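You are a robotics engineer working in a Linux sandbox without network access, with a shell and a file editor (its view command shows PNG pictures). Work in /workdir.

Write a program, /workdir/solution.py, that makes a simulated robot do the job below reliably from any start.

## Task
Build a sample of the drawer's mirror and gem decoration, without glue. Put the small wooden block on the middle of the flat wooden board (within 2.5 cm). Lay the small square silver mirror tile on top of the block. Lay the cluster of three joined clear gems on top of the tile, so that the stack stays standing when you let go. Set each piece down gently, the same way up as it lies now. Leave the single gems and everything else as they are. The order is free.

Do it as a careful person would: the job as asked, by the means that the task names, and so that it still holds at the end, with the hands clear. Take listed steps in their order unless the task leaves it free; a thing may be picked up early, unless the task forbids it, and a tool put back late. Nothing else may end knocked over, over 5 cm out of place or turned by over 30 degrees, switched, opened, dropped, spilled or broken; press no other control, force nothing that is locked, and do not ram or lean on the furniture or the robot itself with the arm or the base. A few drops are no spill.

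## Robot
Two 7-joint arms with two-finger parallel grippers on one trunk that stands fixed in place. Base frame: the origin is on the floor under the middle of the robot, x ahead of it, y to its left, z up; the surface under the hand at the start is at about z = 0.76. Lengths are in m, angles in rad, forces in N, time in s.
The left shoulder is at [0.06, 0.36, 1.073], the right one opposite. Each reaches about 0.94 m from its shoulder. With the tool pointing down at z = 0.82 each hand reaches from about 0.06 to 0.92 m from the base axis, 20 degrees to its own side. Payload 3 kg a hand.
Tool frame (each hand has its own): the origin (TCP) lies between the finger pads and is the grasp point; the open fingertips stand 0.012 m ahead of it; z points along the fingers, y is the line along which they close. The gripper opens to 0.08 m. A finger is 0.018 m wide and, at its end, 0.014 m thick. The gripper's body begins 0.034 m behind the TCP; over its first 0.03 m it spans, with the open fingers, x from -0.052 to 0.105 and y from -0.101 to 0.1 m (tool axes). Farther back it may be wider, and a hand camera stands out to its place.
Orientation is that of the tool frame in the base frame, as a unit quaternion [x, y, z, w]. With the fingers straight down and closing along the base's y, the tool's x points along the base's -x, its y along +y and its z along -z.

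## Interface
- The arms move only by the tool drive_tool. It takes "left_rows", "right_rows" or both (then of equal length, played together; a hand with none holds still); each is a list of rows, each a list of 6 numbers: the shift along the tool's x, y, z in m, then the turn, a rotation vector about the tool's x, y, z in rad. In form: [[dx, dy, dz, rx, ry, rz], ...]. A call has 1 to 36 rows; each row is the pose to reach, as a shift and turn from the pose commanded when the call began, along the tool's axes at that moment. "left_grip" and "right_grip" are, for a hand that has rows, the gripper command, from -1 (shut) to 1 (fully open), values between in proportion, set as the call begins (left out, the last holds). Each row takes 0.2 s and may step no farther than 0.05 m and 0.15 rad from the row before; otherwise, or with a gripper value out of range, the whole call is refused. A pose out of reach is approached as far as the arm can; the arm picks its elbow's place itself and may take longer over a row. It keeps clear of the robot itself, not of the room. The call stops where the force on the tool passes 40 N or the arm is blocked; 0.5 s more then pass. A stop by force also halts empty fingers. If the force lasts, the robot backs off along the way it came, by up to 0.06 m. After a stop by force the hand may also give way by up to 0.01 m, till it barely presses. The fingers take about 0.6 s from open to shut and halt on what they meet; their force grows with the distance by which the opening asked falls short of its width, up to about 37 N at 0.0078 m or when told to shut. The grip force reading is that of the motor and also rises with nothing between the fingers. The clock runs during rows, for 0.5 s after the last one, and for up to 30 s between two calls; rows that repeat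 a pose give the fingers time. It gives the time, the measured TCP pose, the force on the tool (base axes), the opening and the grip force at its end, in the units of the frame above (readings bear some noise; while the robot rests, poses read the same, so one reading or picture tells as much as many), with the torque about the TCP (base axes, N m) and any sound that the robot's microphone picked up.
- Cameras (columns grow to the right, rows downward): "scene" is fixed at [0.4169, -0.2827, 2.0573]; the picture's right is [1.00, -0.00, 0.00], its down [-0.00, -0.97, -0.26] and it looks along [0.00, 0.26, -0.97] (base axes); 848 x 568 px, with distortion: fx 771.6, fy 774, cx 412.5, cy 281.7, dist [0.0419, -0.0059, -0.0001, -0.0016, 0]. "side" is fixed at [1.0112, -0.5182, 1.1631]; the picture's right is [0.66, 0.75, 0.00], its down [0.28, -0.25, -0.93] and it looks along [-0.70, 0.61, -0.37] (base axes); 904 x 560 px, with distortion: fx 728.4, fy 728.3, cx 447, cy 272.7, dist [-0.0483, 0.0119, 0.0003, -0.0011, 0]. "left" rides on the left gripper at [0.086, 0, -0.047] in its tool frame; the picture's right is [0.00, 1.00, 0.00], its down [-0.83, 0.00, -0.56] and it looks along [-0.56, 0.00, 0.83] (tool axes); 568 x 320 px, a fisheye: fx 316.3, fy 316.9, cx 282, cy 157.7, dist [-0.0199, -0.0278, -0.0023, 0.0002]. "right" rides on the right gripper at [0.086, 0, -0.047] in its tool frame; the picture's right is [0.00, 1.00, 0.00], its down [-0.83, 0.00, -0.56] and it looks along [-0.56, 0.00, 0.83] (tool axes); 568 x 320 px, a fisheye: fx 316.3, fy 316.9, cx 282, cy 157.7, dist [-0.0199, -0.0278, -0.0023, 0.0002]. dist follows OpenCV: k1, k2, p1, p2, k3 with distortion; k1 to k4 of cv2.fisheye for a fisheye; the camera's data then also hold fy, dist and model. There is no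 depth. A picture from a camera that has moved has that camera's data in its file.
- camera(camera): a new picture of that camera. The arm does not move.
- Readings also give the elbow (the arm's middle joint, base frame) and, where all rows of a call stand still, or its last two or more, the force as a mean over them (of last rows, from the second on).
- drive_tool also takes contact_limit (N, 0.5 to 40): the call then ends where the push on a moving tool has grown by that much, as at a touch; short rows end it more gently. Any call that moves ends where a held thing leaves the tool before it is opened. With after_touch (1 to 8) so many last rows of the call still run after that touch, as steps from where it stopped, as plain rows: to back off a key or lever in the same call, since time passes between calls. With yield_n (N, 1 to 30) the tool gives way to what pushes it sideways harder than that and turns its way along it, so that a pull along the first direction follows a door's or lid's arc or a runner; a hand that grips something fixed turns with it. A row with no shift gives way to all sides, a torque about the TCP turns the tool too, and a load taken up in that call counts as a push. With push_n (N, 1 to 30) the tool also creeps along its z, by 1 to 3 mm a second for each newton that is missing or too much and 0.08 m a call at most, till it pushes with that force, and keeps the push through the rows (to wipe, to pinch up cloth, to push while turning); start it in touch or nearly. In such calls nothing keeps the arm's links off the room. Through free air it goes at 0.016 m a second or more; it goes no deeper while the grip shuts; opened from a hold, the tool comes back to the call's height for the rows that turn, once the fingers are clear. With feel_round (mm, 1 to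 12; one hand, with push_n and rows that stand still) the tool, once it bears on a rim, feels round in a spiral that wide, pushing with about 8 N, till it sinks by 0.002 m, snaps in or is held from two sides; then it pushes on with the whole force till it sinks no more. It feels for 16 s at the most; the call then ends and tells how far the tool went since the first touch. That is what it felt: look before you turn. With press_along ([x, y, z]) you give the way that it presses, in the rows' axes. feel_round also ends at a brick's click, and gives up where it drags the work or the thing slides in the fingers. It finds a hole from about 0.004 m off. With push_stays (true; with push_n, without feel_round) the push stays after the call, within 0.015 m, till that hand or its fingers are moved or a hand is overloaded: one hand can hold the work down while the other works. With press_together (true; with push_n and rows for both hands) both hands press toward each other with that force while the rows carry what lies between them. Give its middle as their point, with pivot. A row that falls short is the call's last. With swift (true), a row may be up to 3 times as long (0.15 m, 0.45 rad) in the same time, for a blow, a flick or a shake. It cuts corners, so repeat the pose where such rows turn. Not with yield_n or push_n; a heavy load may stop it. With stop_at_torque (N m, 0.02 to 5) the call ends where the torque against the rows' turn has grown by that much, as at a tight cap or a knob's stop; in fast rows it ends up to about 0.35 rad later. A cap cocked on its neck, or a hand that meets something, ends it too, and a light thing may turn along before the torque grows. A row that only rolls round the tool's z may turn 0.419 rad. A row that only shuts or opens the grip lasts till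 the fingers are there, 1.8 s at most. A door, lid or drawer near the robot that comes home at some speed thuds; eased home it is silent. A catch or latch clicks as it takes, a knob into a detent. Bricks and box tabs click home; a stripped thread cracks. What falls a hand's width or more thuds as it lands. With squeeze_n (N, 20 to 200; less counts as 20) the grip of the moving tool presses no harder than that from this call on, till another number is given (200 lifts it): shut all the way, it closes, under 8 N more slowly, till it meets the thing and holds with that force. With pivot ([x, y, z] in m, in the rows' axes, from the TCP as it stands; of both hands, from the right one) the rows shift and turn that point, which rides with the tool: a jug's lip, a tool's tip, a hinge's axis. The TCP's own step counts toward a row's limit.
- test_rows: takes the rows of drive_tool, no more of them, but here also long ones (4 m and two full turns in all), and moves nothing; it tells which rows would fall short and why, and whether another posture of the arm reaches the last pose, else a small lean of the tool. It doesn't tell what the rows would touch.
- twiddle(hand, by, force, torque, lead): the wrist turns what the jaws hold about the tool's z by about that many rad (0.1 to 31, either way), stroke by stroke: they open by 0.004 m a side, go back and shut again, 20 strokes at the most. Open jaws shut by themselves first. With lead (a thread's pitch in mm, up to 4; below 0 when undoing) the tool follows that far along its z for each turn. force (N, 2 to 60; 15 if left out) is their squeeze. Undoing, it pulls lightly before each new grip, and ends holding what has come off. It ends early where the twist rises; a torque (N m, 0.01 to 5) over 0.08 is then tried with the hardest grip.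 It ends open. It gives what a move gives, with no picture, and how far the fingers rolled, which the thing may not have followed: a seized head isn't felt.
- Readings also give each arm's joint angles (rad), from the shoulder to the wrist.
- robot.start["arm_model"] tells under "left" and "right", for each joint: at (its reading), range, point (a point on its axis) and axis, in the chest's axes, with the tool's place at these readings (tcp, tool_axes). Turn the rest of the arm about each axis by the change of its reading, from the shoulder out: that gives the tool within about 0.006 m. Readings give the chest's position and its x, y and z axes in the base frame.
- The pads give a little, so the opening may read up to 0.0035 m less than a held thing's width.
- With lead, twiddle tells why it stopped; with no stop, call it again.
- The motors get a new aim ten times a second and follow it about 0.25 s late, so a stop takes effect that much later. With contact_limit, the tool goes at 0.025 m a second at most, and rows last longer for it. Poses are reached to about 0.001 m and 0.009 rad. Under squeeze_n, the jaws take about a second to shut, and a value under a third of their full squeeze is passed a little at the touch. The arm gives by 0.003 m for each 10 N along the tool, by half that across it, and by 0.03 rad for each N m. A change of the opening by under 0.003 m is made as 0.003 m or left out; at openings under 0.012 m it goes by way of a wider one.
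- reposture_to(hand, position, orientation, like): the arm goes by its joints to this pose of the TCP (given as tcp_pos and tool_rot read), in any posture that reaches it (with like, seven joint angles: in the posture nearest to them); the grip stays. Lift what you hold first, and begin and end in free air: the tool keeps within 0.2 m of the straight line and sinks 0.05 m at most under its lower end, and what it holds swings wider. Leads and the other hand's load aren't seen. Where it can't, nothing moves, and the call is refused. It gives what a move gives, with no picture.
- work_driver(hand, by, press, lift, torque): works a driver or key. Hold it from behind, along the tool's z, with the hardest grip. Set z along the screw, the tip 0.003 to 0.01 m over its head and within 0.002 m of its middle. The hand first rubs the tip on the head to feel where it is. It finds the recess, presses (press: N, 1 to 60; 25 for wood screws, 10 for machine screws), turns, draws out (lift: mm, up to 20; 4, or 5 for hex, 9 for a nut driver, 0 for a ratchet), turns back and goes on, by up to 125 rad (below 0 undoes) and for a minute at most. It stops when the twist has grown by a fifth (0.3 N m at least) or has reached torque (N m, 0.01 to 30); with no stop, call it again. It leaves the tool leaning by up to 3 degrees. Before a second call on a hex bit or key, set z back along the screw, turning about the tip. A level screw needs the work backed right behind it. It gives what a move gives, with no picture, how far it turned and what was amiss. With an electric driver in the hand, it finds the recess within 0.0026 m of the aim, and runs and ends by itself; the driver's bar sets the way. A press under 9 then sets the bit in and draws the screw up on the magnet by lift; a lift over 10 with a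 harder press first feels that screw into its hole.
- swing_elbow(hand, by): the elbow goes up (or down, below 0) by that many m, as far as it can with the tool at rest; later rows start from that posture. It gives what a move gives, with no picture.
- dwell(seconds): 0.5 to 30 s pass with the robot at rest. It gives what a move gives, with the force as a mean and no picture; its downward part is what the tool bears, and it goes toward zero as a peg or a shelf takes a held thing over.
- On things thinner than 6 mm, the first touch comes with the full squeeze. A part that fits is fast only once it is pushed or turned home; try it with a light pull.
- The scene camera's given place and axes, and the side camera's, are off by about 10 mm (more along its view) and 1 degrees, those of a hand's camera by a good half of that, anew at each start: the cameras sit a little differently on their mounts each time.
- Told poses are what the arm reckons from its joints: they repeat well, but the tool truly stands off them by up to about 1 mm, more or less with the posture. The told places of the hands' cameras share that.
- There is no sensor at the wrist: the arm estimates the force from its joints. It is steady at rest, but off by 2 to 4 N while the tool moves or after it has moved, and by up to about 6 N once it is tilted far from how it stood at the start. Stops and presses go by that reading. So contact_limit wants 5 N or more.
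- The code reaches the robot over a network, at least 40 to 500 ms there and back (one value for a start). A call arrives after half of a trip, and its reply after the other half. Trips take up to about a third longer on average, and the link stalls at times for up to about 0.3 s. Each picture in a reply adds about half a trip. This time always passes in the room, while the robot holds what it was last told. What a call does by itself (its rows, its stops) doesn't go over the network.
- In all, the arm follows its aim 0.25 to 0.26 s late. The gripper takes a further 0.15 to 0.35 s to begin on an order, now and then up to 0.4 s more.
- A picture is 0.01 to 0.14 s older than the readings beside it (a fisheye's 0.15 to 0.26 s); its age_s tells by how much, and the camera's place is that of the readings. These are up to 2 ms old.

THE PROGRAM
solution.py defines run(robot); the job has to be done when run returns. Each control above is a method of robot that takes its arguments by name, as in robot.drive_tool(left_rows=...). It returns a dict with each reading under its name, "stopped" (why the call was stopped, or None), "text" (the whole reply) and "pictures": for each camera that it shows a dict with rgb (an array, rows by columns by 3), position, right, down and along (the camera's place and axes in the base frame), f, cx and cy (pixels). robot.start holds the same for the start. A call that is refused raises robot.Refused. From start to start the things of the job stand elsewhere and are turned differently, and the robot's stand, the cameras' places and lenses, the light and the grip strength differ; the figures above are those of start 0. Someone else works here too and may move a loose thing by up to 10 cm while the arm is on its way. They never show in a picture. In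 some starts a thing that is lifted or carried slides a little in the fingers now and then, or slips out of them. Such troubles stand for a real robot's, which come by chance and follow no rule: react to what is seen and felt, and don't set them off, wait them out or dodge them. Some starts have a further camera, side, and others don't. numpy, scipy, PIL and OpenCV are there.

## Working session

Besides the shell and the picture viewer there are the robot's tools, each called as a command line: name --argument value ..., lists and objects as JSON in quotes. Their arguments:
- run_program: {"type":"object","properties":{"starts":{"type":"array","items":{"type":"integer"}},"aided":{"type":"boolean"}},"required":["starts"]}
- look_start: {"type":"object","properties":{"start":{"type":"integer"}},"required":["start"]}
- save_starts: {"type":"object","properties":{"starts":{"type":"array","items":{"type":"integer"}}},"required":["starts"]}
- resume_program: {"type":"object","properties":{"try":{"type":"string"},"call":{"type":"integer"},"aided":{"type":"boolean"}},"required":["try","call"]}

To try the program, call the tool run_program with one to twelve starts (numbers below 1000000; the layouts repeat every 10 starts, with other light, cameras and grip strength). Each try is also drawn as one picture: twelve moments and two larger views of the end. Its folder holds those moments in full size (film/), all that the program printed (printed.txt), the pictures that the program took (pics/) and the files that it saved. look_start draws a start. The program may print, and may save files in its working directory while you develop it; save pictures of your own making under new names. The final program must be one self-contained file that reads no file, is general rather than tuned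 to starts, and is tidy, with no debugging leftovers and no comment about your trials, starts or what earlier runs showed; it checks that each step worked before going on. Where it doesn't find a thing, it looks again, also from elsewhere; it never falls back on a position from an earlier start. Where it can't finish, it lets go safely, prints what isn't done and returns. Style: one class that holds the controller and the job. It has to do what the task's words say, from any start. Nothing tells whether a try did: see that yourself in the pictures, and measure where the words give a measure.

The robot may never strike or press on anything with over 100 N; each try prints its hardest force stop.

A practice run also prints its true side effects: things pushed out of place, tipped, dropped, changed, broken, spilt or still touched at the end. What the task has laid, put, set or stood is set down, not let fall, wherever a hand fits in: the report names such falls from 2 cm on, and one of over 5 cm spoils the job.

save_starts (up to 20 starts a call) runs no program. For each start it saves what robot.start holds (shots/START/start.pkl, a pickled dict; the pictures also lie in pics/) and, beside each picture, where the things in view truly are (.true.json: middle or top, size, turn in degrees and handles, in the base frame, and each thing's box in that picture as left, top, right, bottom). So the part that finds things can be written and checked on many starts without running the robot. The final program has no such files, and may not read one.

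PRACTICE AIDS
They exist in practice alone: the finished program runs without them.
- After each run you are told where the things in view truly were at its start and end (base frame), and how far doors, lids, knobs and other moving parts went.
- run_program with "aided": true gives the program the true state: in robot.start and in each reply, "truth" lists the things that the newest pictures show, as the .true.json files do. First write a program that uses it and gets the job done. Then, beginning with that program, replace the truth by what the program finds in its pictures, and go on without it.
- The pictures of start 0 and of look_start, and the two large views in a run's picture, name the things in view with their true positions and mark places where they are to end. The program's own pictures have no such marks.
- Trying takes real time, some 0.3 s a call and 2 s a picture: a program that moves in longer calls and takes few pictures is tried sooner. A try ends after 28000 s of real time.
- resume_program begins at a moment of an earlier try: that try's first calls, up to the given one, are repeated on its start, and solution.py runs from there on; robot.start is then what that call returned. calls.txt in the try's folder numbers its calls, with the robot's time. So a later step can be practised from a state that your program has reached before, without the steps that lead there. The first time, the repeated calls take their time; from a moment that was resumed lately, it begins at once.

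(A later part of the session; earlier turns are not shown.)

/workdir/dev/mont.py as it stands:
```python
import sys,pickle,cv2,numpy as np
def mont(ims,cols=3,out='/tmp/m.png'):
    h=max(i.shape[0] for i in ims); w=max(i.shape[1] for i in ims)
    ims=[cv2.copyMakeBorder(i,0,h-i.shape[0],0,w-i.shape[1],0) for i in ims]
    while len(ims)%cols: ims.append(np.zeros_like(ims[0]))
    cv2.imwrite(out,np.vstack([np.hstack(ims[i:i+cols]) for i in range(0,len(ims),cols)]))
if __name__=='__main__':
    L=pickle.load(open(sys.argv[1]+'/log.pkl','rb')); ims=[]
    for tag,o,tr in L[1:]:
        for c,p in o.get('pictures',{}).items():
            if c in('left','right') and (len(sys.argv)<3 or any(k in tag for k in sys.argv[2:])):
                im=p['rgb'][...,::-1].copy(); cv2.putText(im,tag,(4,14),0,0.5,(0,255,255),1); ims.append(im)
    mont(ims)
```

run_program --starts '[0,3,5,7]' --aided true

```text
start 0: the program ran to its end; ended at 381 s after 222 calls; force stops 1, the hardest at 40 N; side effects: none; picture: runs/005_start0/film.png
truly, at the start (base frame, m): wooden block middle [0.64, 0.292, 0.772], turned 8.0 degrees; trial board middle [0.522, 0.038, 0.764], turned -137.0 degrees; mirror tile middle [0.518, -0.268, 0.761], turned 168.0 degrees; gem cluster middle [0.452, 0.213, 0.763], turned 113.0 degrees; clear gem middle [0.736, 0.288, 0.767], turned 154.0 degrees; clear gem middle [0.728, 0.263, 0.767], turned -137.0 degrees; white dish middle [0.755, 0.275, 0.773], turned -90.0 degrees; black gem middle [0.732, 0.405, 0.767], turned 67.0 degrees; clear gem middle [0.757, 0.271, 0.767], turned -133.0 degrees; clear gem middle [0.764, 0.293, 0.767], turned -67.0 degrees; clear gem middle [0.749, 0.247, 0.767], turned -8.0 degrees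; orange gem middle [0.73, 0.442, 0.767], turned 91.0 degrees; orange gem middle [0.759, 0.409, 0.767], turned -83.0 degrees; blue dish middle [0.755, 0.425, 0.773], turned -90.0 degrees; clear gem middle [0.785, 0.277, 0.767], turned -128.0 degrees; black gem middle [0.752, 0.431, 0.767], turned -136.0 degrees
truly, at the end (base frame, m): wooden block middle [0.64, 0.292, 0.772], turned 8.0 degrees; trial board middle [0.522, 0.038, 0.764], turned -137.0 degrees; mirror tile middle [0.55, -0.27, 0.761], turned 169.0 degrees; gem cluster middle [0.513, 0.324, 0.763], turned -19.0 degrees
til (18.3, 0.0236)  . . . . .
til (18.9, 0.0236)  . (0 1 -27) LOST True 0.0186 0.0 0 0.0
til (17.1, 0.0236)  . . . . .
til (17.0, 0.0236)  . . . . .
til (17.9, 0.0236)  . . . . .
til (16.8, 0.0236)  . . . . (2 0 -27) LOST True 0.0216 1.4 0 0.0
til (18.7, 0.0236)  . . . . (-1 -26 -27) LOST True 0.0216 0.1 0 0.0
til (17.2, 0.0236)  . (-1 24 -27) LOST True 0.0216 0.0 0 1.0
til (16.4, 0.0236)  . . . . .
gem (17.5, 0.0352)  . . . . .
gem (17.4, 0.0356)  . . (-3 45 -27) LOST True 0.0336 0.0 0 -3.0
gem (17.5, 0.0364)  . . . (0 -39 -27) LOST True 0.0334 0.1 0 -4.0
gem (17.1, 0.0356)  . . . . .
gem (18.3, 0.0356)  . . . . .
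gem (18.3, 0.0352)  . . . . (0 -1 -26) LOST True 0.0332 0.0 0 -3.0
gem (18.5, 0.0358)  . . (0 35 -27) LOST True 0.0338 0.1 0 4.0
gem (17.4, 0.0356)  . . . . .
gem (17.4, 0.036)  . . (-39 49 -28) LOST True 0.0308 0.0 0 -110.0

start 3: the program ran to its end; ended at 347 s after 237 calls; force stops 0; side effects: none; picture: runs/005_start3/film.png
truly, at the start (base frame, m): wooden block middle [0.636, 0.14, 0.772], turned -166.0 degrees; trial board middle [0.493, -0.04, 0.764], turned -73.0 degrees; mirror tile middle [0.44, -0.484, 0.761], turned -79.0 degrees; gem cluster middle [0.586, 0.114, 0.763], turned 166.0 degrees; clear gem middle [0.728, 0.213, 0.767], turned -137.0 degrees; clear gem middle [0.749, 0.197, 0.767], turned -8.0 degrees; clear gem middle [0.736, 0.238, 0.767], turned 155.0 degrees; white dish middle [0.755, 0.225, 0.773], turned -90.0 degrees; clear gem middle [0.757, 0.221, 0.767], turned -133.0 degrees; clear gem middle [0.764, 0.243, 0.767], turned -67.0 degrees; clear gem middle [0.785, 0.227, 0.767], turned -128.0 degrees; black gem middle [0.732, 0.355, 0.767], turned 67.0 degrees; orange gem middle [0.759, 0.359, 0.767], turned -83.0 degrees; blue dish middle [0.755, 0.375, 0.773], turned -90.0 degrees; black gem middle [0.752, 0.381, 0.767], turned -136.0 degrees; orange gem middle [0.73, 0.392, 0.767], turned 91.0 degrees
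truly, at the end (base frame, m): wooden block middle [0.636, 0.14, 0.772], turned -166.0 degrees; trial board middle [0.493, -0.04, 0.764], turned -73.0 degrees; mirror tile middle [0.549, -0.319, 0.761], turned -68.0 degrees; gem cluster middle [0.548, 0.27, 0.763], turned 180.0 degrees
truly, parts that move: glue gun trigger slides from 0 (shut) to 14 (open) mm: -0 at the start, -0 to -0 on the way, -0 at the end; glue gun switch slides from 0 (shut) to 10 (open) mm: 0 at the start, 0 to 0 on the way, 0 at the end
til (18.4, 0.0236)  . . . . .
til (18.3, 0.0236)  . . . . .
til (19.1, 0.0236)  . . . . .
til (19.3, 0.0236)  . . . (0 25 -28) LOST True 0.0217 0.0 0 0.0
til (18.0, 0.0236)  . . . . .
til (18.9, 0.0236)  . . . . .
til (18.2, 0.0236)  . . . . .
til (18.0, 0.0236)  . . . . .
til (18.4, 0.0236)  . (0 23 -28) LOST True 0.022 0.1 0 1.0
gem (17.5, 0.0361)  . . . . (-4 46 -27) LOST True 0.0342 0.1 0 4.0
gem (17.4, 0.0361)  . . . . .
gem (17.4, 0.0361)  . . . . (-4 0 2)
gem (17.8, 0.0361)  . . . . .
gem (17.6, 0.0361)  . . . . .
gem (17.8, 0.0361)  . . . . .
gem (17.8, 0.0361)  . . . . .
gem (18.5, 0.0361)  . . . . .
gem (18.2, 0.0363)  . . . . .

start 5: the program ran to its end; ended at 427 s after 242 calls; force stops 2, the hardest at 40 N; side effects: none; picture: runs/005_start5/film.png
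truly, at the start (base frame, m): wooden block middle [0.438, 0.034, 0.772], turned 166.0 degrees; trial board middle [0.528, -0.058, 0.764], turned -86.0 degrees; mirror tile middle [0.434, -0.253, 0.761], turned 41.0 degrees; gem cluster middle [0.475, 0.146, 0.763], turned 167.0 degrees; clear gem middle [0.728, 0.263, 0.767], turned -137.0 degrees; clear gem middle [0.736, 0.288, 0.767], turned 154.0 degrees; clear gem middle [0.749, 0.247, 0.767], turned -8.0 degrees; white dish middle [0.755, 0.275, 0.773], turned -90.0 degrees; clear gem middle [0.757, 0.271, 0.767], turned -133.0 degrees; clear gem middle [0.764, 0.293, 0.767], turned -67.0 degrees; clear gem middle [0.785, 0.277, 0.767], turned -128.0 degrees; glue gun switch middle [0.805, -0.452, 0.887], slid to 0.0 (shut 0.0, open 0.01); black gem middle [0.732, 0.405, 0.767], turned 67.0 degrees; glue stick middle [0.805, -0.502, 0.893], turned -90.0 degrees; orange gem middle [0.73, 0.442, 0.767], turned 91.0 degrees; orange gem middle [0.759, 0.409, 0.767], turned -83.0 degrees
truly, at the end (base frame, m): wooden block middle [0.438, 0.034, 0.772], turned 166.0 degrees; trial board middle [0.528, -0.058, 0.764], turned -86.0 degrees; mirror tile middle [0.549, -0.269, 0.761], turned 39.0 degrees; gem cluster middle [0.549, 0.269, 0.763], turned 172.0 degrees
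truly, parts that move: glue gun switch slides from 0 (shut) to 10 (open) mm: 0 at the start, 0 to 0 on the way, 0 at the end; glue gun trigger slides from 0 (shut) to 14 (open) mm: -0 at the start, -0 to -0 on the way, -0 at the end
til (4.8, 0.0243)  . . . . .
til (4.4, 0.0243)  . . . . .
til (4.1, 0.0243)  . . . . .
til (4.1, 0.0243)  . . . . .
til (4.5, 0.0243)  . . . . .
til (4.7, 0.0243)  . . . . .
til (4.8, 0.0243)  . . . . .
til (4.3, 0.0243)  . . . . .
til (4.3, 0.0243)  . . . . .
gem (5.8, 0.0367)  . . . . .
gem (6.6, 0.0365)  . . . . .
gem (6.0, 0.0365)  . . . . .
gem (21.1, 0.0362)  . . . . .
gem (6.1, 0.0367)  . . . . .
gem (6.1, 0.0367)  . . . . .
gem (6.7, 0.0365)  . . . . .
gem (20.8, 0.0359)  . . . . .
gem (5.7, 0.0367)  . . . . .

start 7: the program ran to its end; ended at 413 s after 239 calls; force stops 1, the hardest at 40 N; side effects: none; picture: runs/005_start7/film.png
truly, at the start (base frame, m): wooden block middle [0.58, 0.473, 0.772], turned -15.0 degrees; trial board middle [0.579, -0.064, 0.764], turned -132.0 degrees; mirror tile middle [0.468, -0.327, 0.761], turned -69.0 degrees; gem cluster middle [0.49, 0.17, 0.763], turned -37.0 degrees; clear gem middle [0.728, 0.313, 0.767], turned -137.0 degrees; clear gem middle [0.736, 0.338, 0.767], turned 154.0 degrees; clear gem middle [0.749, 0.297, 0.767], turned -8.0 degrees; white dish middle [0.755, 0.325, 0.773], turned -90.0 degrees; clear gem middle [0.757, 0.321, 0.767], turned -133.0 degrees; clear gem middle [0.764, 0.343, 0.767], turned -67.0 degrees; clear gem middle [0.785, 0.327, 0.767], turned -128.0 degrees; black gem middle [0.732, 0.455, 0.767], turned 67.0 degrees; glue gun switch middle [0.805, -0.402, 0.887], slid to 0.0 (shut 0.0, open 0.01); orange gem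 middle [0.73, 0.492, 0.767], turned 91.0 degrees; orange gem middle [0.759, 0.459, 0.767], turned -83.0 degrees; blue dish middle [0.755, 0.475, 0.773], turned -90.0 degrees
truly, at the end (base frame, m): wooden block middle [0.58, 0.473, 0.772], turned -15.0 degrees; trial board middle [0.579, -0.064, 0.764], turned -132.0 degrees; mirror tile middle [0.551, -0.27, 0.761], turned -70.0 degrees; gem cluster middle [0.55, 0.266, 0.763], turned -89.0 degrees; orange gem middle [0.73, 0.492, 0.767], turned 91.0 degrees
truly, parts that move: glue gun switch slides from 0 (shut) to 10 (open) mm: 0 at the start, 0 to 0 on the way, 0 at the end; glue gun trigger slides from 0 (shut) to 14 (open) mm: -0 at the start, -0 to -0 on the way, -0 at the end
til (18.3, 0.0237)  . . . . .
til (18.0, 0.0237)  . . . . .
til (18.4, 0.0237)  . . (0 -9 -27) LOST True 0.019 0.1 0 0.0
til (19.3, 0.0237)  . (1 0 -27) LOST True 0.0188 0.0 0 1.0
til (15.5, 0.0237)  . . . . .
til (19.3, 0.0237)  . . . (1 31 -28) LOST True 0.0214 1.4 0 0.0
til (18.3, 0.0237)  . . . . .
til (19.0, 0.0237)  . . . . .
til (18.4, 0.0237)  . . . . .
gem (18.6, 0.0363)  . . . . .
miss 0.0314 0.1
gem (17.8, 0.036)  . . . . .
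gem (18.5, 0.036)  . . . . .
gem (18.3, 0.0361)  . . . . .
miss 0.0336 38.2
gem (18.3, 0.0358)  . . (4 57 -28) LOST True 0.0339 0.0 0 3.0
gem (18.0, 0.0358)  . . . . .
gem (17.2, 0.0358)  . . (2 30 -28) LOST True 0.0315 0.1 0 3.0
gem (18.5, 0.0358)  . . . . .
gem (18.3, 0.0361)  . . . . .
```

```bash
cd /workdir; python3 - <<'EOF'
import pickle,glob,sys
sys.path.insert(0,'dev')
from mont import *
for r in sorted(glob.glob('runs/00[45]*')):
    L=pickle.load(open(r+'/log.pkl','rb')); zs={'left':[],'right':[]}
    for i,(tag,o,tr) in enumerate(L):
        if o.get('stopped') and '40 N' in o['stopped']:
            h='left' if 'left' in o['stopped'] else 'right'
            print(r,i,tag,o[h+'_tcp_pos'],o[h+'_ft_force'],o['stopped'][:60])
        if tag=='touch':
            h='left' if o['stopped'] and 'left' in o['stopped'] else 'right'
            zs[h].append((round(o[h+'_tcp_pos'][2]*1e4-7720),int(o['stopped'].split()[3]) if o['stopped'] else None))
    print(r,zs)
L=pickle.load(open('runs/005_start7/log.pkl','rb'))
for i,(tag,o,tr) in enumerate(L):
    if tag=='grip' and o['left_tcp_pos'][2]<0.8: print(i,o['time_s']-L[i-1][1]['time_s'],o['left_tcp_pos'],o['left_tool_rot'],o['left_width'],o['left_gripper_force'],L[i-1][2]['gem cluster']['centre'],L[i-1][2]['gem cluster']['yaw'],tr['gem cluster']['centre'],tr['gem cluster']['yaw'],tr['gem cluster']['tilt'])
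L=pickle.load(open('runs/005_start5/log.pkl','rb'))
print([(tag,o['right_width'],o['right_gripper_force']) for tag,o,tr in L[:24] if 'time_s' in o])
print([o['text'] for tag,o,tr in L if tag=='grip'][0][-400:])
EOF
```

```text
runs/004_start0 16  [0.6401, 0.2921, 0.7722] [0.2, 0.1, 0.7] stopped in row 1 (left hand): the force on the tool passed i
runs/004_start0 154 touch [0.4236, 0.2693, 0.7724] [0.8, 0.1, 1.1] stopped in row 8 (left hand): the force on the tool passed i
runs/004_start0 {'left': [(5, 8), (6, 8), (5, 7), (4, 8), (3, 8), (4, 8)], 'right': [(6, 8), (4, 8), (1, 8), (5, 8), (2293, None), (2293, None), (2294, None), (2294, None), (2293, None), (2293, None), (2294, None), (2294, None), (2293, None), (2294, None), (2293, None)]}
runs/004_start1 151 set [0.6081, 0.2566, 0.7725] [1.2, 1.2, -0.5] stopped in row 5 (left hand): the force on the tool passed i
runs/004_start1 {'left': [(2, 9), (3, 8), (2, 9), (1, 9), (2, 9), (2, 8), (1, 8), (1, 8)], 'right': [(4, 8), (3, 8), (5, 9), (5, 8)]}
runs/004_start6 {'left': [(5, 8), (5, 7), (3, 7), (5, 8), (7, 7), (4, 7), (6, 8), (6, 8)], 'right': [(3, 8), (6, 7), (5, 8), (3, 8)]}
runs/005_start0 119 touch [0.4761, 0.1368, 0.7724] [0.9, -0.1, -0.1] stopped in row 8 (left hand): the force on the tool passed i
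runs/005_start0 {'left': [(4, 8), (5, 7), (2, 8), (7, 6), (2, 8), (2, 8), (7, 6), (4, 8), (6, 7)], 'right': [(3, 8), (5, 7), (6, 7), (5, 7), (4, 8), (5, 7), (6, 7), (4, 7), (3, 6)]}
runs/005_start3 {'left': [(1, 7), (2, 7), (2, 8), (1, 8), (2, 7), (3, 6), (4, 7), (0, 7), (4, 7)], 'right': [(1, 7), (3, 7), (3, 6), (1, 7), (0, 7), (1, 6), (1, 8), (3, 6), (1, 8)]}
runs/005_start5 97 touch [0.5498, -0.2695, 0.7719] [0.3, 3.1, 0.5] stopped in row 6 (right hand): the force on the tool passed 
runs/005_start5 106  [0.5523, -0.271, 0.7718] [-1.4, 1.4, 4.8] stopped in row 1 (right hand): the force on the tool passed 
runs/005_start5 {'left': [(-1, 8), (-2, 9), (-2, 8), (0, 7), (-3, 7), (0, 7), (1, 8), (-1, 7), (-2, 7)], 'right': [(0, 8), (-2, 8), (-2, 7), (-1, 7), (-4, 8), (-3, 9), (-1, 6), (-1, 6), (-1, 8)]}
runs/005_start7 163 touch [0.5484, 0.2745, 0.7724] [0.7, 1.5, 2.6] stopped in row 6 (left hand): the force on the tool passed i
runs/005_start7 {'left': [(3, 7), (1, 7), (3, 7), (4, 8), (4, 6), (2, 6), (4, 7), (3, 7), (0, 7), (4, 7), (4, 7)], 'right': [(9, 6), (9, 7), (10, 7), (6, 7), (8, 7), (7, 6), (10, 6), (9, 6), (8, 6)]}
119 2.200000000000017 [0.49, 0.1699, 0.7723] [-0.199, 0.98, 0.0, -0.003] 0.0363 18.6 [0.49, 0.17, 0.763] -37.0 [0.492, 0.166, 0.763] -38.0 1
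132 1.9000000000000057 [0.5528, 0.266, 0.7721] [-0.191, 0.982, 0.0, 0.0] 0.0314 0.1 [0.553, 0.266, 0.763] -38.0 [0.578, 0.273, 0.763] -97.0 0
138 2.0 [0.578, 0.2732, 0.7723] [-0.202, 0.979, 0.001, 0.0] 0.036 17.8 [0.578, 0.273, 0.763] -97.0 [0.577, 0.277, 0.764] -95.0 0
151 1.8999999999999773 [0.5504, 0.2729, 0.7724] [-0.216, 0.977, -0.002, 0.0] 0.036 18.5 [0.55, 0.273, 0.763] -95.0 [0.548, 0.277, 0.764] -93.0 1
164 2.400000000000034 [0.5484, 0.2745, 0.7724] [-0.234, 0.972, 0.0, -0.001] 0.0361 18.3 [0.548, 0.274, 0.763] -93.0 [0.547, 0.278, 0.764] -92.0 0
177 2.3999999999999773 [0.5495, 0.273, 0.7723] [0.251, 0.968, -0.001, 0.0] 0.0336 38.2 [0.549, 0.273, 0.763] -89.0 [0.551, 0.267, 0.763] -99.0 1
183 2.2999999999999545 [0.5514, 0.267, 0.7724] [-0.184, 0.983, -0.001, 0.0] 0.0358 18.3 [0.551, 0.267, 0.763] -99.0 [0.55, 0.271, 0.764] -96.0 2
193 2.099999999999966 [0.5521, 0.3397, 0.7723] [-0.233, 0.972, 0.001, 0.002] 0.0358 18.0 [0.552, 0.34, 0.763] -93.0 [0.551, 0.344, 0.764] -91.0 1
206 2.099999999999966 [0.5494, 0.2729, 0.7721] [-0.25, 0.968, 0.0, 0.001] 0.0358 17.2 [0.549, 0.273, 0.763] -91.0 [0.548, 0.277, 0.764] -87.0 2
216 2.1999999999999886 [0.5512, 0.3508, 0.7724] [0.21, 0.978, -0.001, -0.001] 0.0358 18.5 [0.551, 0.351, 0.763] -84.0 [0.55, 0.346, 0.763] -87.0 0
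229 2.400000000000034 [0.549, 0.265, 0.7725] [0.233, 0.973, -0.001, 0.001] 0.0361 18.3 [0.549, 0.265, 0.763] -87.0 [0.548, 0.26, 0.764] -88.0 1
[('start', 0.0799, 0.1), ('', 0.0799, 0.1), ('til', 0.04, 0.0), ('', 0.04, 0.1), ('touch', 0.04, 0.0), ('grip', 0.0243, 4.8), ('carry', 0.0243, 5.1), ('carry', 0.0243, 4.8), ('carry', 0.0243, 4.4), ('carry', 0.0243, 5.0), ('carry', 0.0243, 4.7), ('set', 0.0243, 5.5), ('set', 0.024, 5.2), ('', 0.054, 0.1), ('til', 0.0402, 0.0), ('', 0.0402, 0.0), ('touch', 0.0402, 0.0), ('grip', 0.0243, 4.4), ('carry', 0.0243, 4.7), ('carry', 0.0243, 4.3), ('carry', 0.0243, 4.6)]
 -0.3]
right_mean force: [0.21, 0.41, -0.3]
right_torque: [-0.01, 0.05, 0.0]
right_width: 0.0243
right_gripper_force: 4.8
right_joint angles: [0.15, 0.305, 0.086, 2.712, -0.178, 0.129, -0.307]
right_elbow: [0.231, -0.3269, 1.3501]
right joints allow a turn about the tool's z of: [3.316, -4.014]
chest position: [0.0002, 0.0002, 1.0731]
chest axes: [[1.0, 0.0, 0.0], [0.0, 1.0, 0.0], [0.0, 0.0, 1.0]]
```

save_starts --starts '[20,21,22,23,24,25,26,27,28,29,30,31,32,33,34,35,36,37,38,39]'

```text
shots/20: start.pkl, pics/000_scene.true.json, pics/000_right.true.json, pics/000_left.true.json, pics/000_side.true.json
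shots/21: start.pkl, pics/000_scene.true.json, pics/000_right.true.json, pics/000_left.true.json, pics/000_side.true.json
shots/22: start.pkl, pics/000_scene.true.json, pics/000_right.true.json, pics/000_left.true.json, pics/000_side.true.json
shots/23: start.pkl, pics/000_scene.true.json, pics/000_right.true.json, pics/000_left.true.json, pics/000_side.true.json
shots/24: start.pkl, pics/000_scene.true.json, pics/000_right.true.json, pics/000_left.true.json, pics/000_side.true.json
shots/25: start.pkl, pics/000_scene.true.json, pics/000_right.true.json, pics/000_left.true.json, pics/000_side.true.json
shots/26: start.pkl, pics/000_scene.true.json, pics/000_right.true.json, pics/000_left.true.json, pics/000_side.true.json
shots/27: start.pkl, pics/000_scene.true.json, pics/000_right.true.json, pics/000_left.true.json, pics/000_side.true.json
shots/28: start.pkl, pics/000_scene.true.json, pics/000_right.true.json, pics/000_left.true.json, pics/000_side.true.json
shots/29: start.pkl, pics/000_scene.true.json, pics/000_right.true.json, pics/000_left.true.json, pics/000_side.true.json
shots/30: start.pkl, pics/000_scene.true.json, pics/000_right.true.json, pics/000_left.true.json, pics/000_side.true.json
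shots/31: start.pkl, pics/000_scene.true.json, pics/000_right.true.json, pics/000_left.true.json, pics/000_side.true.json
shots/32: start.pkl, pics/000_scene.true.json, pics/000_right.true.json, pics/000_left.true.json, pics/000_side.true.json
shots/33: start.pkl, pics/000_scene.true.json, pics/000_right.true.json, pics/000_left.true.json, pics/000_side.true.json
shots/34: start.pkl, pics/000_scene.true.json, pics/000_right.true.json, pics/000_left.true.json, pics/000_side.true.json
shots/35: start.pkl, pics/000_scene.true.json, pics/000_right.true.json, pics/000_left.true.json, pics/000_side.true.json
shots/36: start.pkl, pics/000_scene.true.json, pics/000_right.true.json, pics/000_left.true.json, pics/000_side.true.json
shots/37: start.pkl, pics/000_scene.true.json, pics/000_right.true.json, pics/000_left.true.json, pics/000_side.true.json
shots/38: start.pkl, pics/000_scene.true.json, pics/000_right.true.json, pics/000_left.true.json, pics/000_side.true.json
shots/39: start.pkl, pics/000_scene.true.json, pics/000_right.true.json, pics/000_left.true.json, pics/000_side.true.json
```

```bash
cd /workdir; cat > dev/data.py <<'EOF'
import pickle,glob,json,numpy as np,cv2
NAMES={'wooden block':'block','mirror tile':'tile','gem cluster':'cluster','trial board':'board'}
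def shots(ids=None):
    for d in sorted(glob.glob('/workdir/shots/*'),key=lambda s:int(s.split('/')[-1])):
        i=int(d.split('/')[-1])
        if ids is not None and i not in ids: continue
        s=pickle.load(open(d+'/start.pkl','rb'))
        for c,p in s['pictures'].items():
            th=json.load(open(f'{d}/pics/000_{c}.true.json'))['things']
            yield i,c,p,{NAMES.get(t['name'],t['name']):t for t in th},s
def run(d):
    L=pickle.load(open(d+'/log.pkl','rb')); last={}
    for i,(tag,o,tr) in enumerate(L):
        if 'time_s' in o: last=o
        for c,p in o.get('pictures',{}).items():
            t=o.get('truth') or []
            t=t['things'] if isinstance(t,dict) else t
            yield i,tag,c,p,{NAMES.get(x['name'],x['name']):x for x in t},last
def proj(p,X):
    v=(X-p['position'])@np.array([p['right'],p['down'],p['along']]).T; k=p['dist']
    if p['model']=='fisheye':
        r=np.hypot(v[...,0],v[...,1]); th=np.arctan2(r,v[...,2])
        d=th*(1+k[0]*th**2+k[1]*th**4+k[2]*th**6+k[3]*th**8)/np.maximum(r,1e-9)
    else:
        r2=(v[...,0]**2+v[...,1]**2)/v[...,2]**2; d=(1+k[0]*r2+k[1]*r2**2)/v[...,2]
    return (p['cx']+p['f']*d*v[...,0]).astype('f4'),(p['cy']+p['fy']*d*v[...,1]).astype('f4')
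def ortho(p,c,half,res,z):
    g=np.arange(-half,half,res)
    X=np.stack(np.broadcast_arrays(c[0]+g[None],c[1]-g[:,None],z),-1)
    return cv2.remap(p['rgb'],*proj(p,X),cv2.INTER_CUBIC)[...,::-1].copy()
EOF
python3 - <<'EOF'
import sys; sys.path.insert(0,'dev')
from data import *; from mont import mont
ims=[]
for i,c,p,t,s in shots(range(20)):
    if 'tile' in t and c!='side':
        im=ortho(p,t['tile']['centre'],0.06,0.001,0.762); cv2.putText(im,f'{i}{c[0]}',(2,10),0,0.35,(0,0,255)); ims.append(im)
import glob
for d in sorted(glob.glob('runs/00[2345]*')):
    n=0
    for i,tag,c,p,t,l in run(d):
        if 'tile' in t and tag in('til90','til92','til83','til80','survey','tildone') and c!='side' and n<7:
            n+=1; im=ortho(p,t['tile']['centre'],0.03,0.0005,t['tile']['foot_top_z'][1]); cv2.putText(im,f'{d[-1]}{tag}',(2,10),0,0.35,(0,0,255)); ims.append(im)
mont(ims,14)
EOF
```

```text
(no output)
```

View /tmp/m.png

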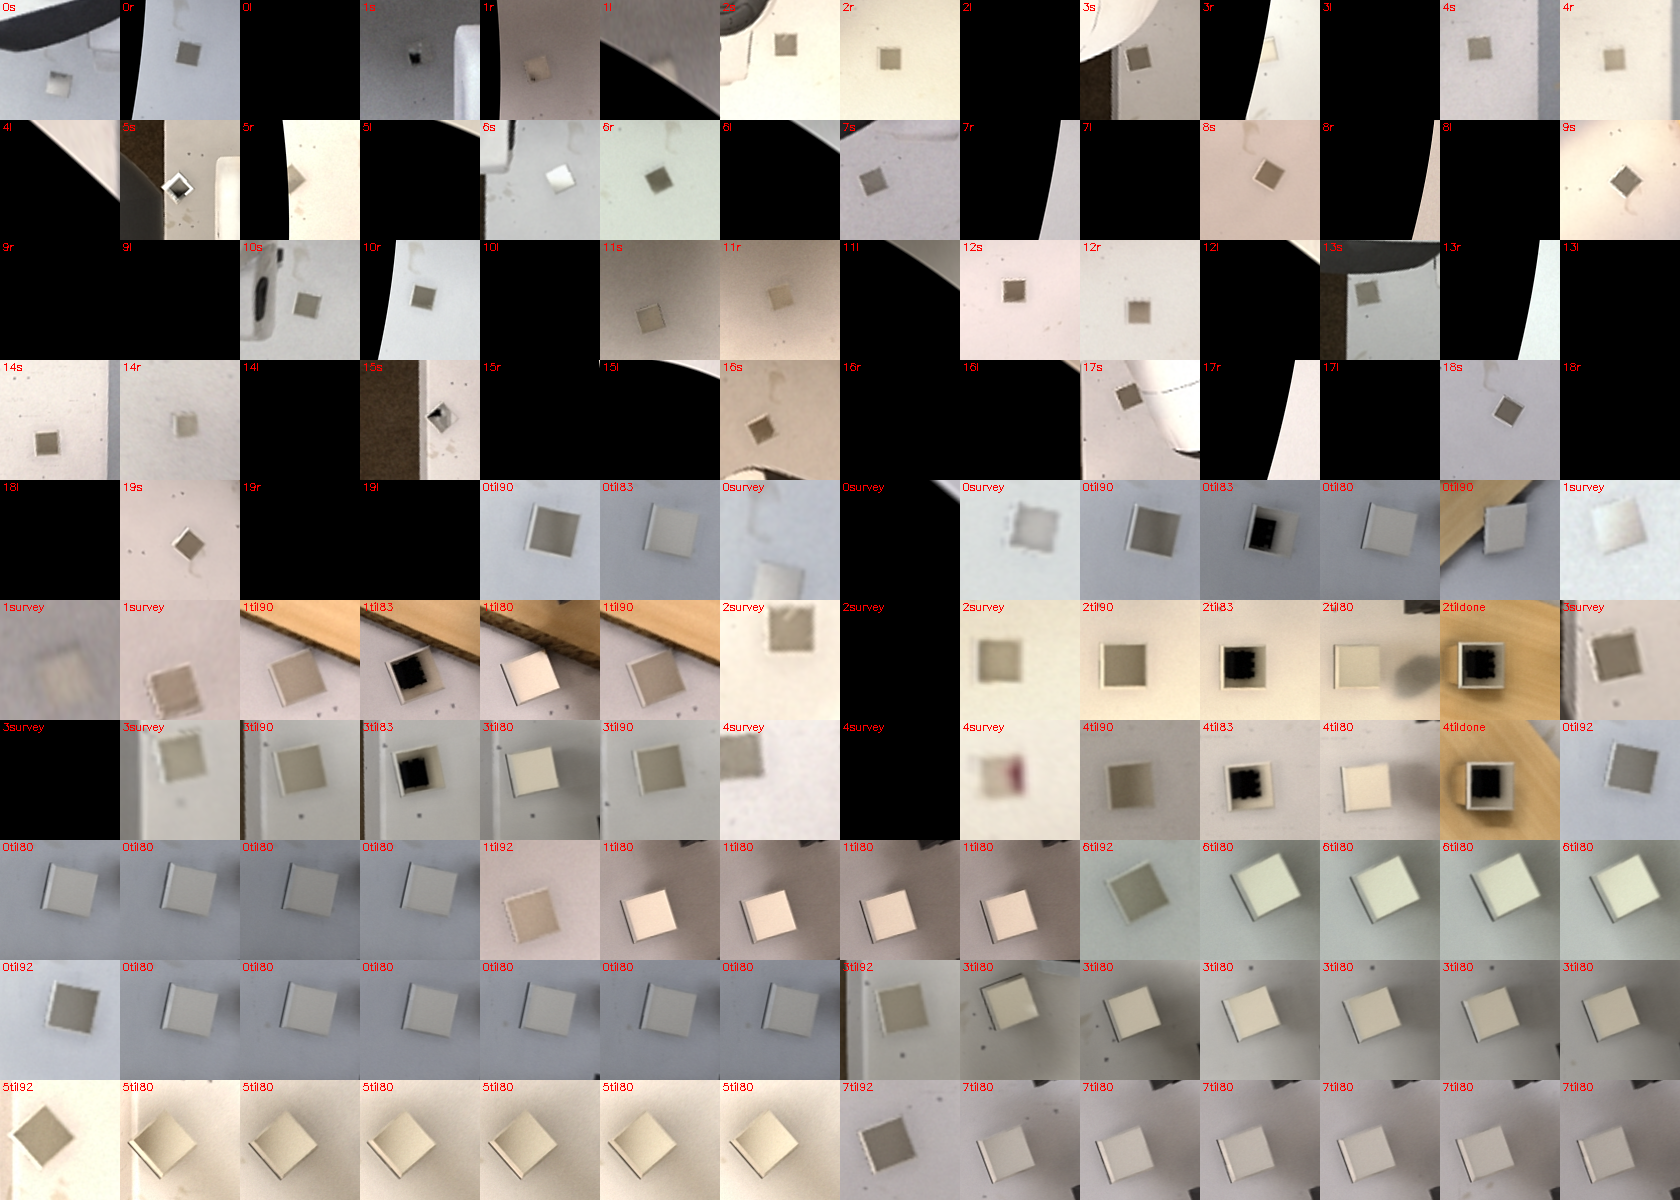

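```bash
cd /workdir; python3 - <<'EOF'
import sys; sys.path.insert(0,'dev')
from data import *; from mont import mont
ims=[]
for i,c,p,t,s in shots():
    if c!='scene' or 'board' not in t: continue
    b=np.array(t['board']['centre']); a=np.radians(t['board']['yaw']); u=np.array([np.cos(a),np.sin(a),0]); v=np.array([-u[1],u[0],0])
    g=np.linspace(-1,1,15); X=b+g[:,None,None]*0.07*u+g[None,:,None]*0.025*v
    w=cv2.remap(p['rgb'],*proj(p,X),cv2.INTER_LINEAR).reshape(-1,3).astype(float)
    f=np.log(p['rgb'].reshape(-1,3)+16.); y=f.mean(1); ch=f[:,0]-f[:,2]
    top=y>np.percentile(y,60); ref=np.percentile(ch[top],35); yr=np.median(y[top])
    lw=np.log(w+16); 
    print(i,'ref %.2f'%ref,'wood ch',np.round(np.percentile(lw[:,0]-lw[:,2],[30,60,95])-ref,2),'y',np.round(np.percentile(lw.mean(1),[10,50,90])-yr,2))
    if i>=20:
        C=(ch-ref).reshape(p['rgb'].shape[:2]); Y=(y-yr).reshape(C.shape)
        ims.append(cv2.resize(np.vstack([p['rgb'][...,::-1],cv2.cvtColor(((C>0.2)*(Y>-0.8)*255).astype('u1'),cv2.COLOR_GRAY2BGR)]),(318,426),interpolation=cv2.INTER_AREA))
mont(ims[:18],6)
EOF
```

```text
0 ref -0.06 wood ch [0.45 0.49 0.53] y [-1.12 -0.36 -0.29]
1 ref -0.06 wood ch [0.46 0.49 0.52] y [-0.37 -0.33 -0.25]
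2 ref 0.11 wood ch [0.48 0.51 0.54] y [-0.29 -0.24 -0.2 ]
3 ref 0.07 wood ch [0.44 0.47 0.5 ] y [-0.12 -0.09 -0.05]
4 ref 0.03 wood ch [0.47 0.49 0.52] y [-0.33 -0.29 -0.25]
5 ref 0.10 wood ch [0.47 0.49 0.53] y [-0.23 -0.18 -0.11]
6 ref -0.01 wood ch [0.48 0.5  0.55] y [-0.47 -0.36 -0.32]
7 ref 0.01 wood ch [0.53 0.56 0.6 ] y [-0.53 -0.47 -0.4 ]
8 ref 0.16 wood ch [0.47 0.49 0.52] y [-0.25 -0.21 -0.16]
9 ref 0.06 wood ch [0.49 0.51 0.64] y [-0.35 -0.27 -0.05]
10 ref 0.02 wood ch [0.47 0.49 0.53] y [-0.42 -0.39 -0.35]
11 ref 0.11 wood ch [0.47 0.49 0.52] y [-0.39 -0.34 -0.25]
12 ref 0.08 wood ch [0.48 0.5  0.55] y [-0.42 -0.33 -0.27]
13 ref -0.01 wood ch [0.45 0.47 0.5 ] y [-0.13 -0.09 -0.05]
14 ref 0.06 wood ch [0.44 0.46 0.49] y [-0.27 -0.23 -0.19]
15 ref 0.08 wood ch [0.44 0.46 0.5 ] y [-0.1  -0.06 -0.02]
16 ref 0.21 wood ch [0.51 0.54 0.59] y [-0.52 -0.43 -0.38]
17 ref 0.08 wood ch [0.52 0.56 0.61] y [-0.72 -0.6   0.11]
18 ref -0.01 wood ch [0.44 0.46 0.49] y [-0.16 -0.14 -0.09]
19 ref 0.10 wood ch [0.47 0.49 0.52] y [-0.33 -0.3  -0.25]
20 ref 0.09 wood ch [0.49 0.52 0.57] y [-0.47 -0.41 -0.36]
21 ref -0.02 wood ch [0.47 0.49 0.52] y [-0.39 -0.32 -0.21]
22 ref 0.03 wood ch [0.47 0.49 0.52] y [-0.33 -0.3  -0.27]
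23 ref 0.05 wood ch [0.52 0.55 0.62] y [-0.28 -0.23 -0.2 ]
24 ref 0.07 wood ch [0.46 0.49 0.54] y [-0.23 -0.2  -0.17]
25 ref 0.08 wood ch [0.44 0.47 0.5 ] y [-0.18 -0.14 -0.09]
26 ref 0.06 wood ch [0.42 0.45 0.5 ] y [-0.17 -0.12 -0.08]
27 ref 0.11 wood ch [0.5  0.52 0.55] y [-0.49 -0.44 -0.4 ]
28 ref 0.08 wood ch [0.45 0.47 0.5 ] y [-0.22 -0.18 -0.13]
29 ref 0.12 wood ch [0.49 0.51 0.55] y [-0.47 -0.42 -0.34]
30 ref 0.03 wood ch [-0.01  0.04  0.54] y [-1.17 -0.44  0.23]
31 ref -0.02 wood ch [0.46 0.48 0.51] y [-0.32 -0.27 -0.17]
32 ref -0.04 wood ch [0.47 0.49 0.53] y [-0.41 -0.35 -0.29]
33 ref 0.04 wood ch [0.44 0.46 0.49] y [-0.18 -0.12 -0.07]
34 ref 0.00 wood ch [0.46 0.48 0.51] y [-0.31 -0.27 -0.22]
35 ref 0.09 wood ch [0.47 0.5  0.53] y [-0.31 -0.27 -0.21]
36 ref 0.08 wood ch [0.02 0.52 0.65] y [-0.86 -0.52  0.02]
37 ref 0.06 wood ch [0.47 0.5  0.56] y [-0.49 -0.35 -0.24]
38 ref -0.01 wood ch [0.45 0.47 0.5 ] y [-0.22 -0.18 -0.16]
39 ref 0.05 wood ch [0.5  0.53 0.57] y [-0.52 -0.45 -0.38]
```

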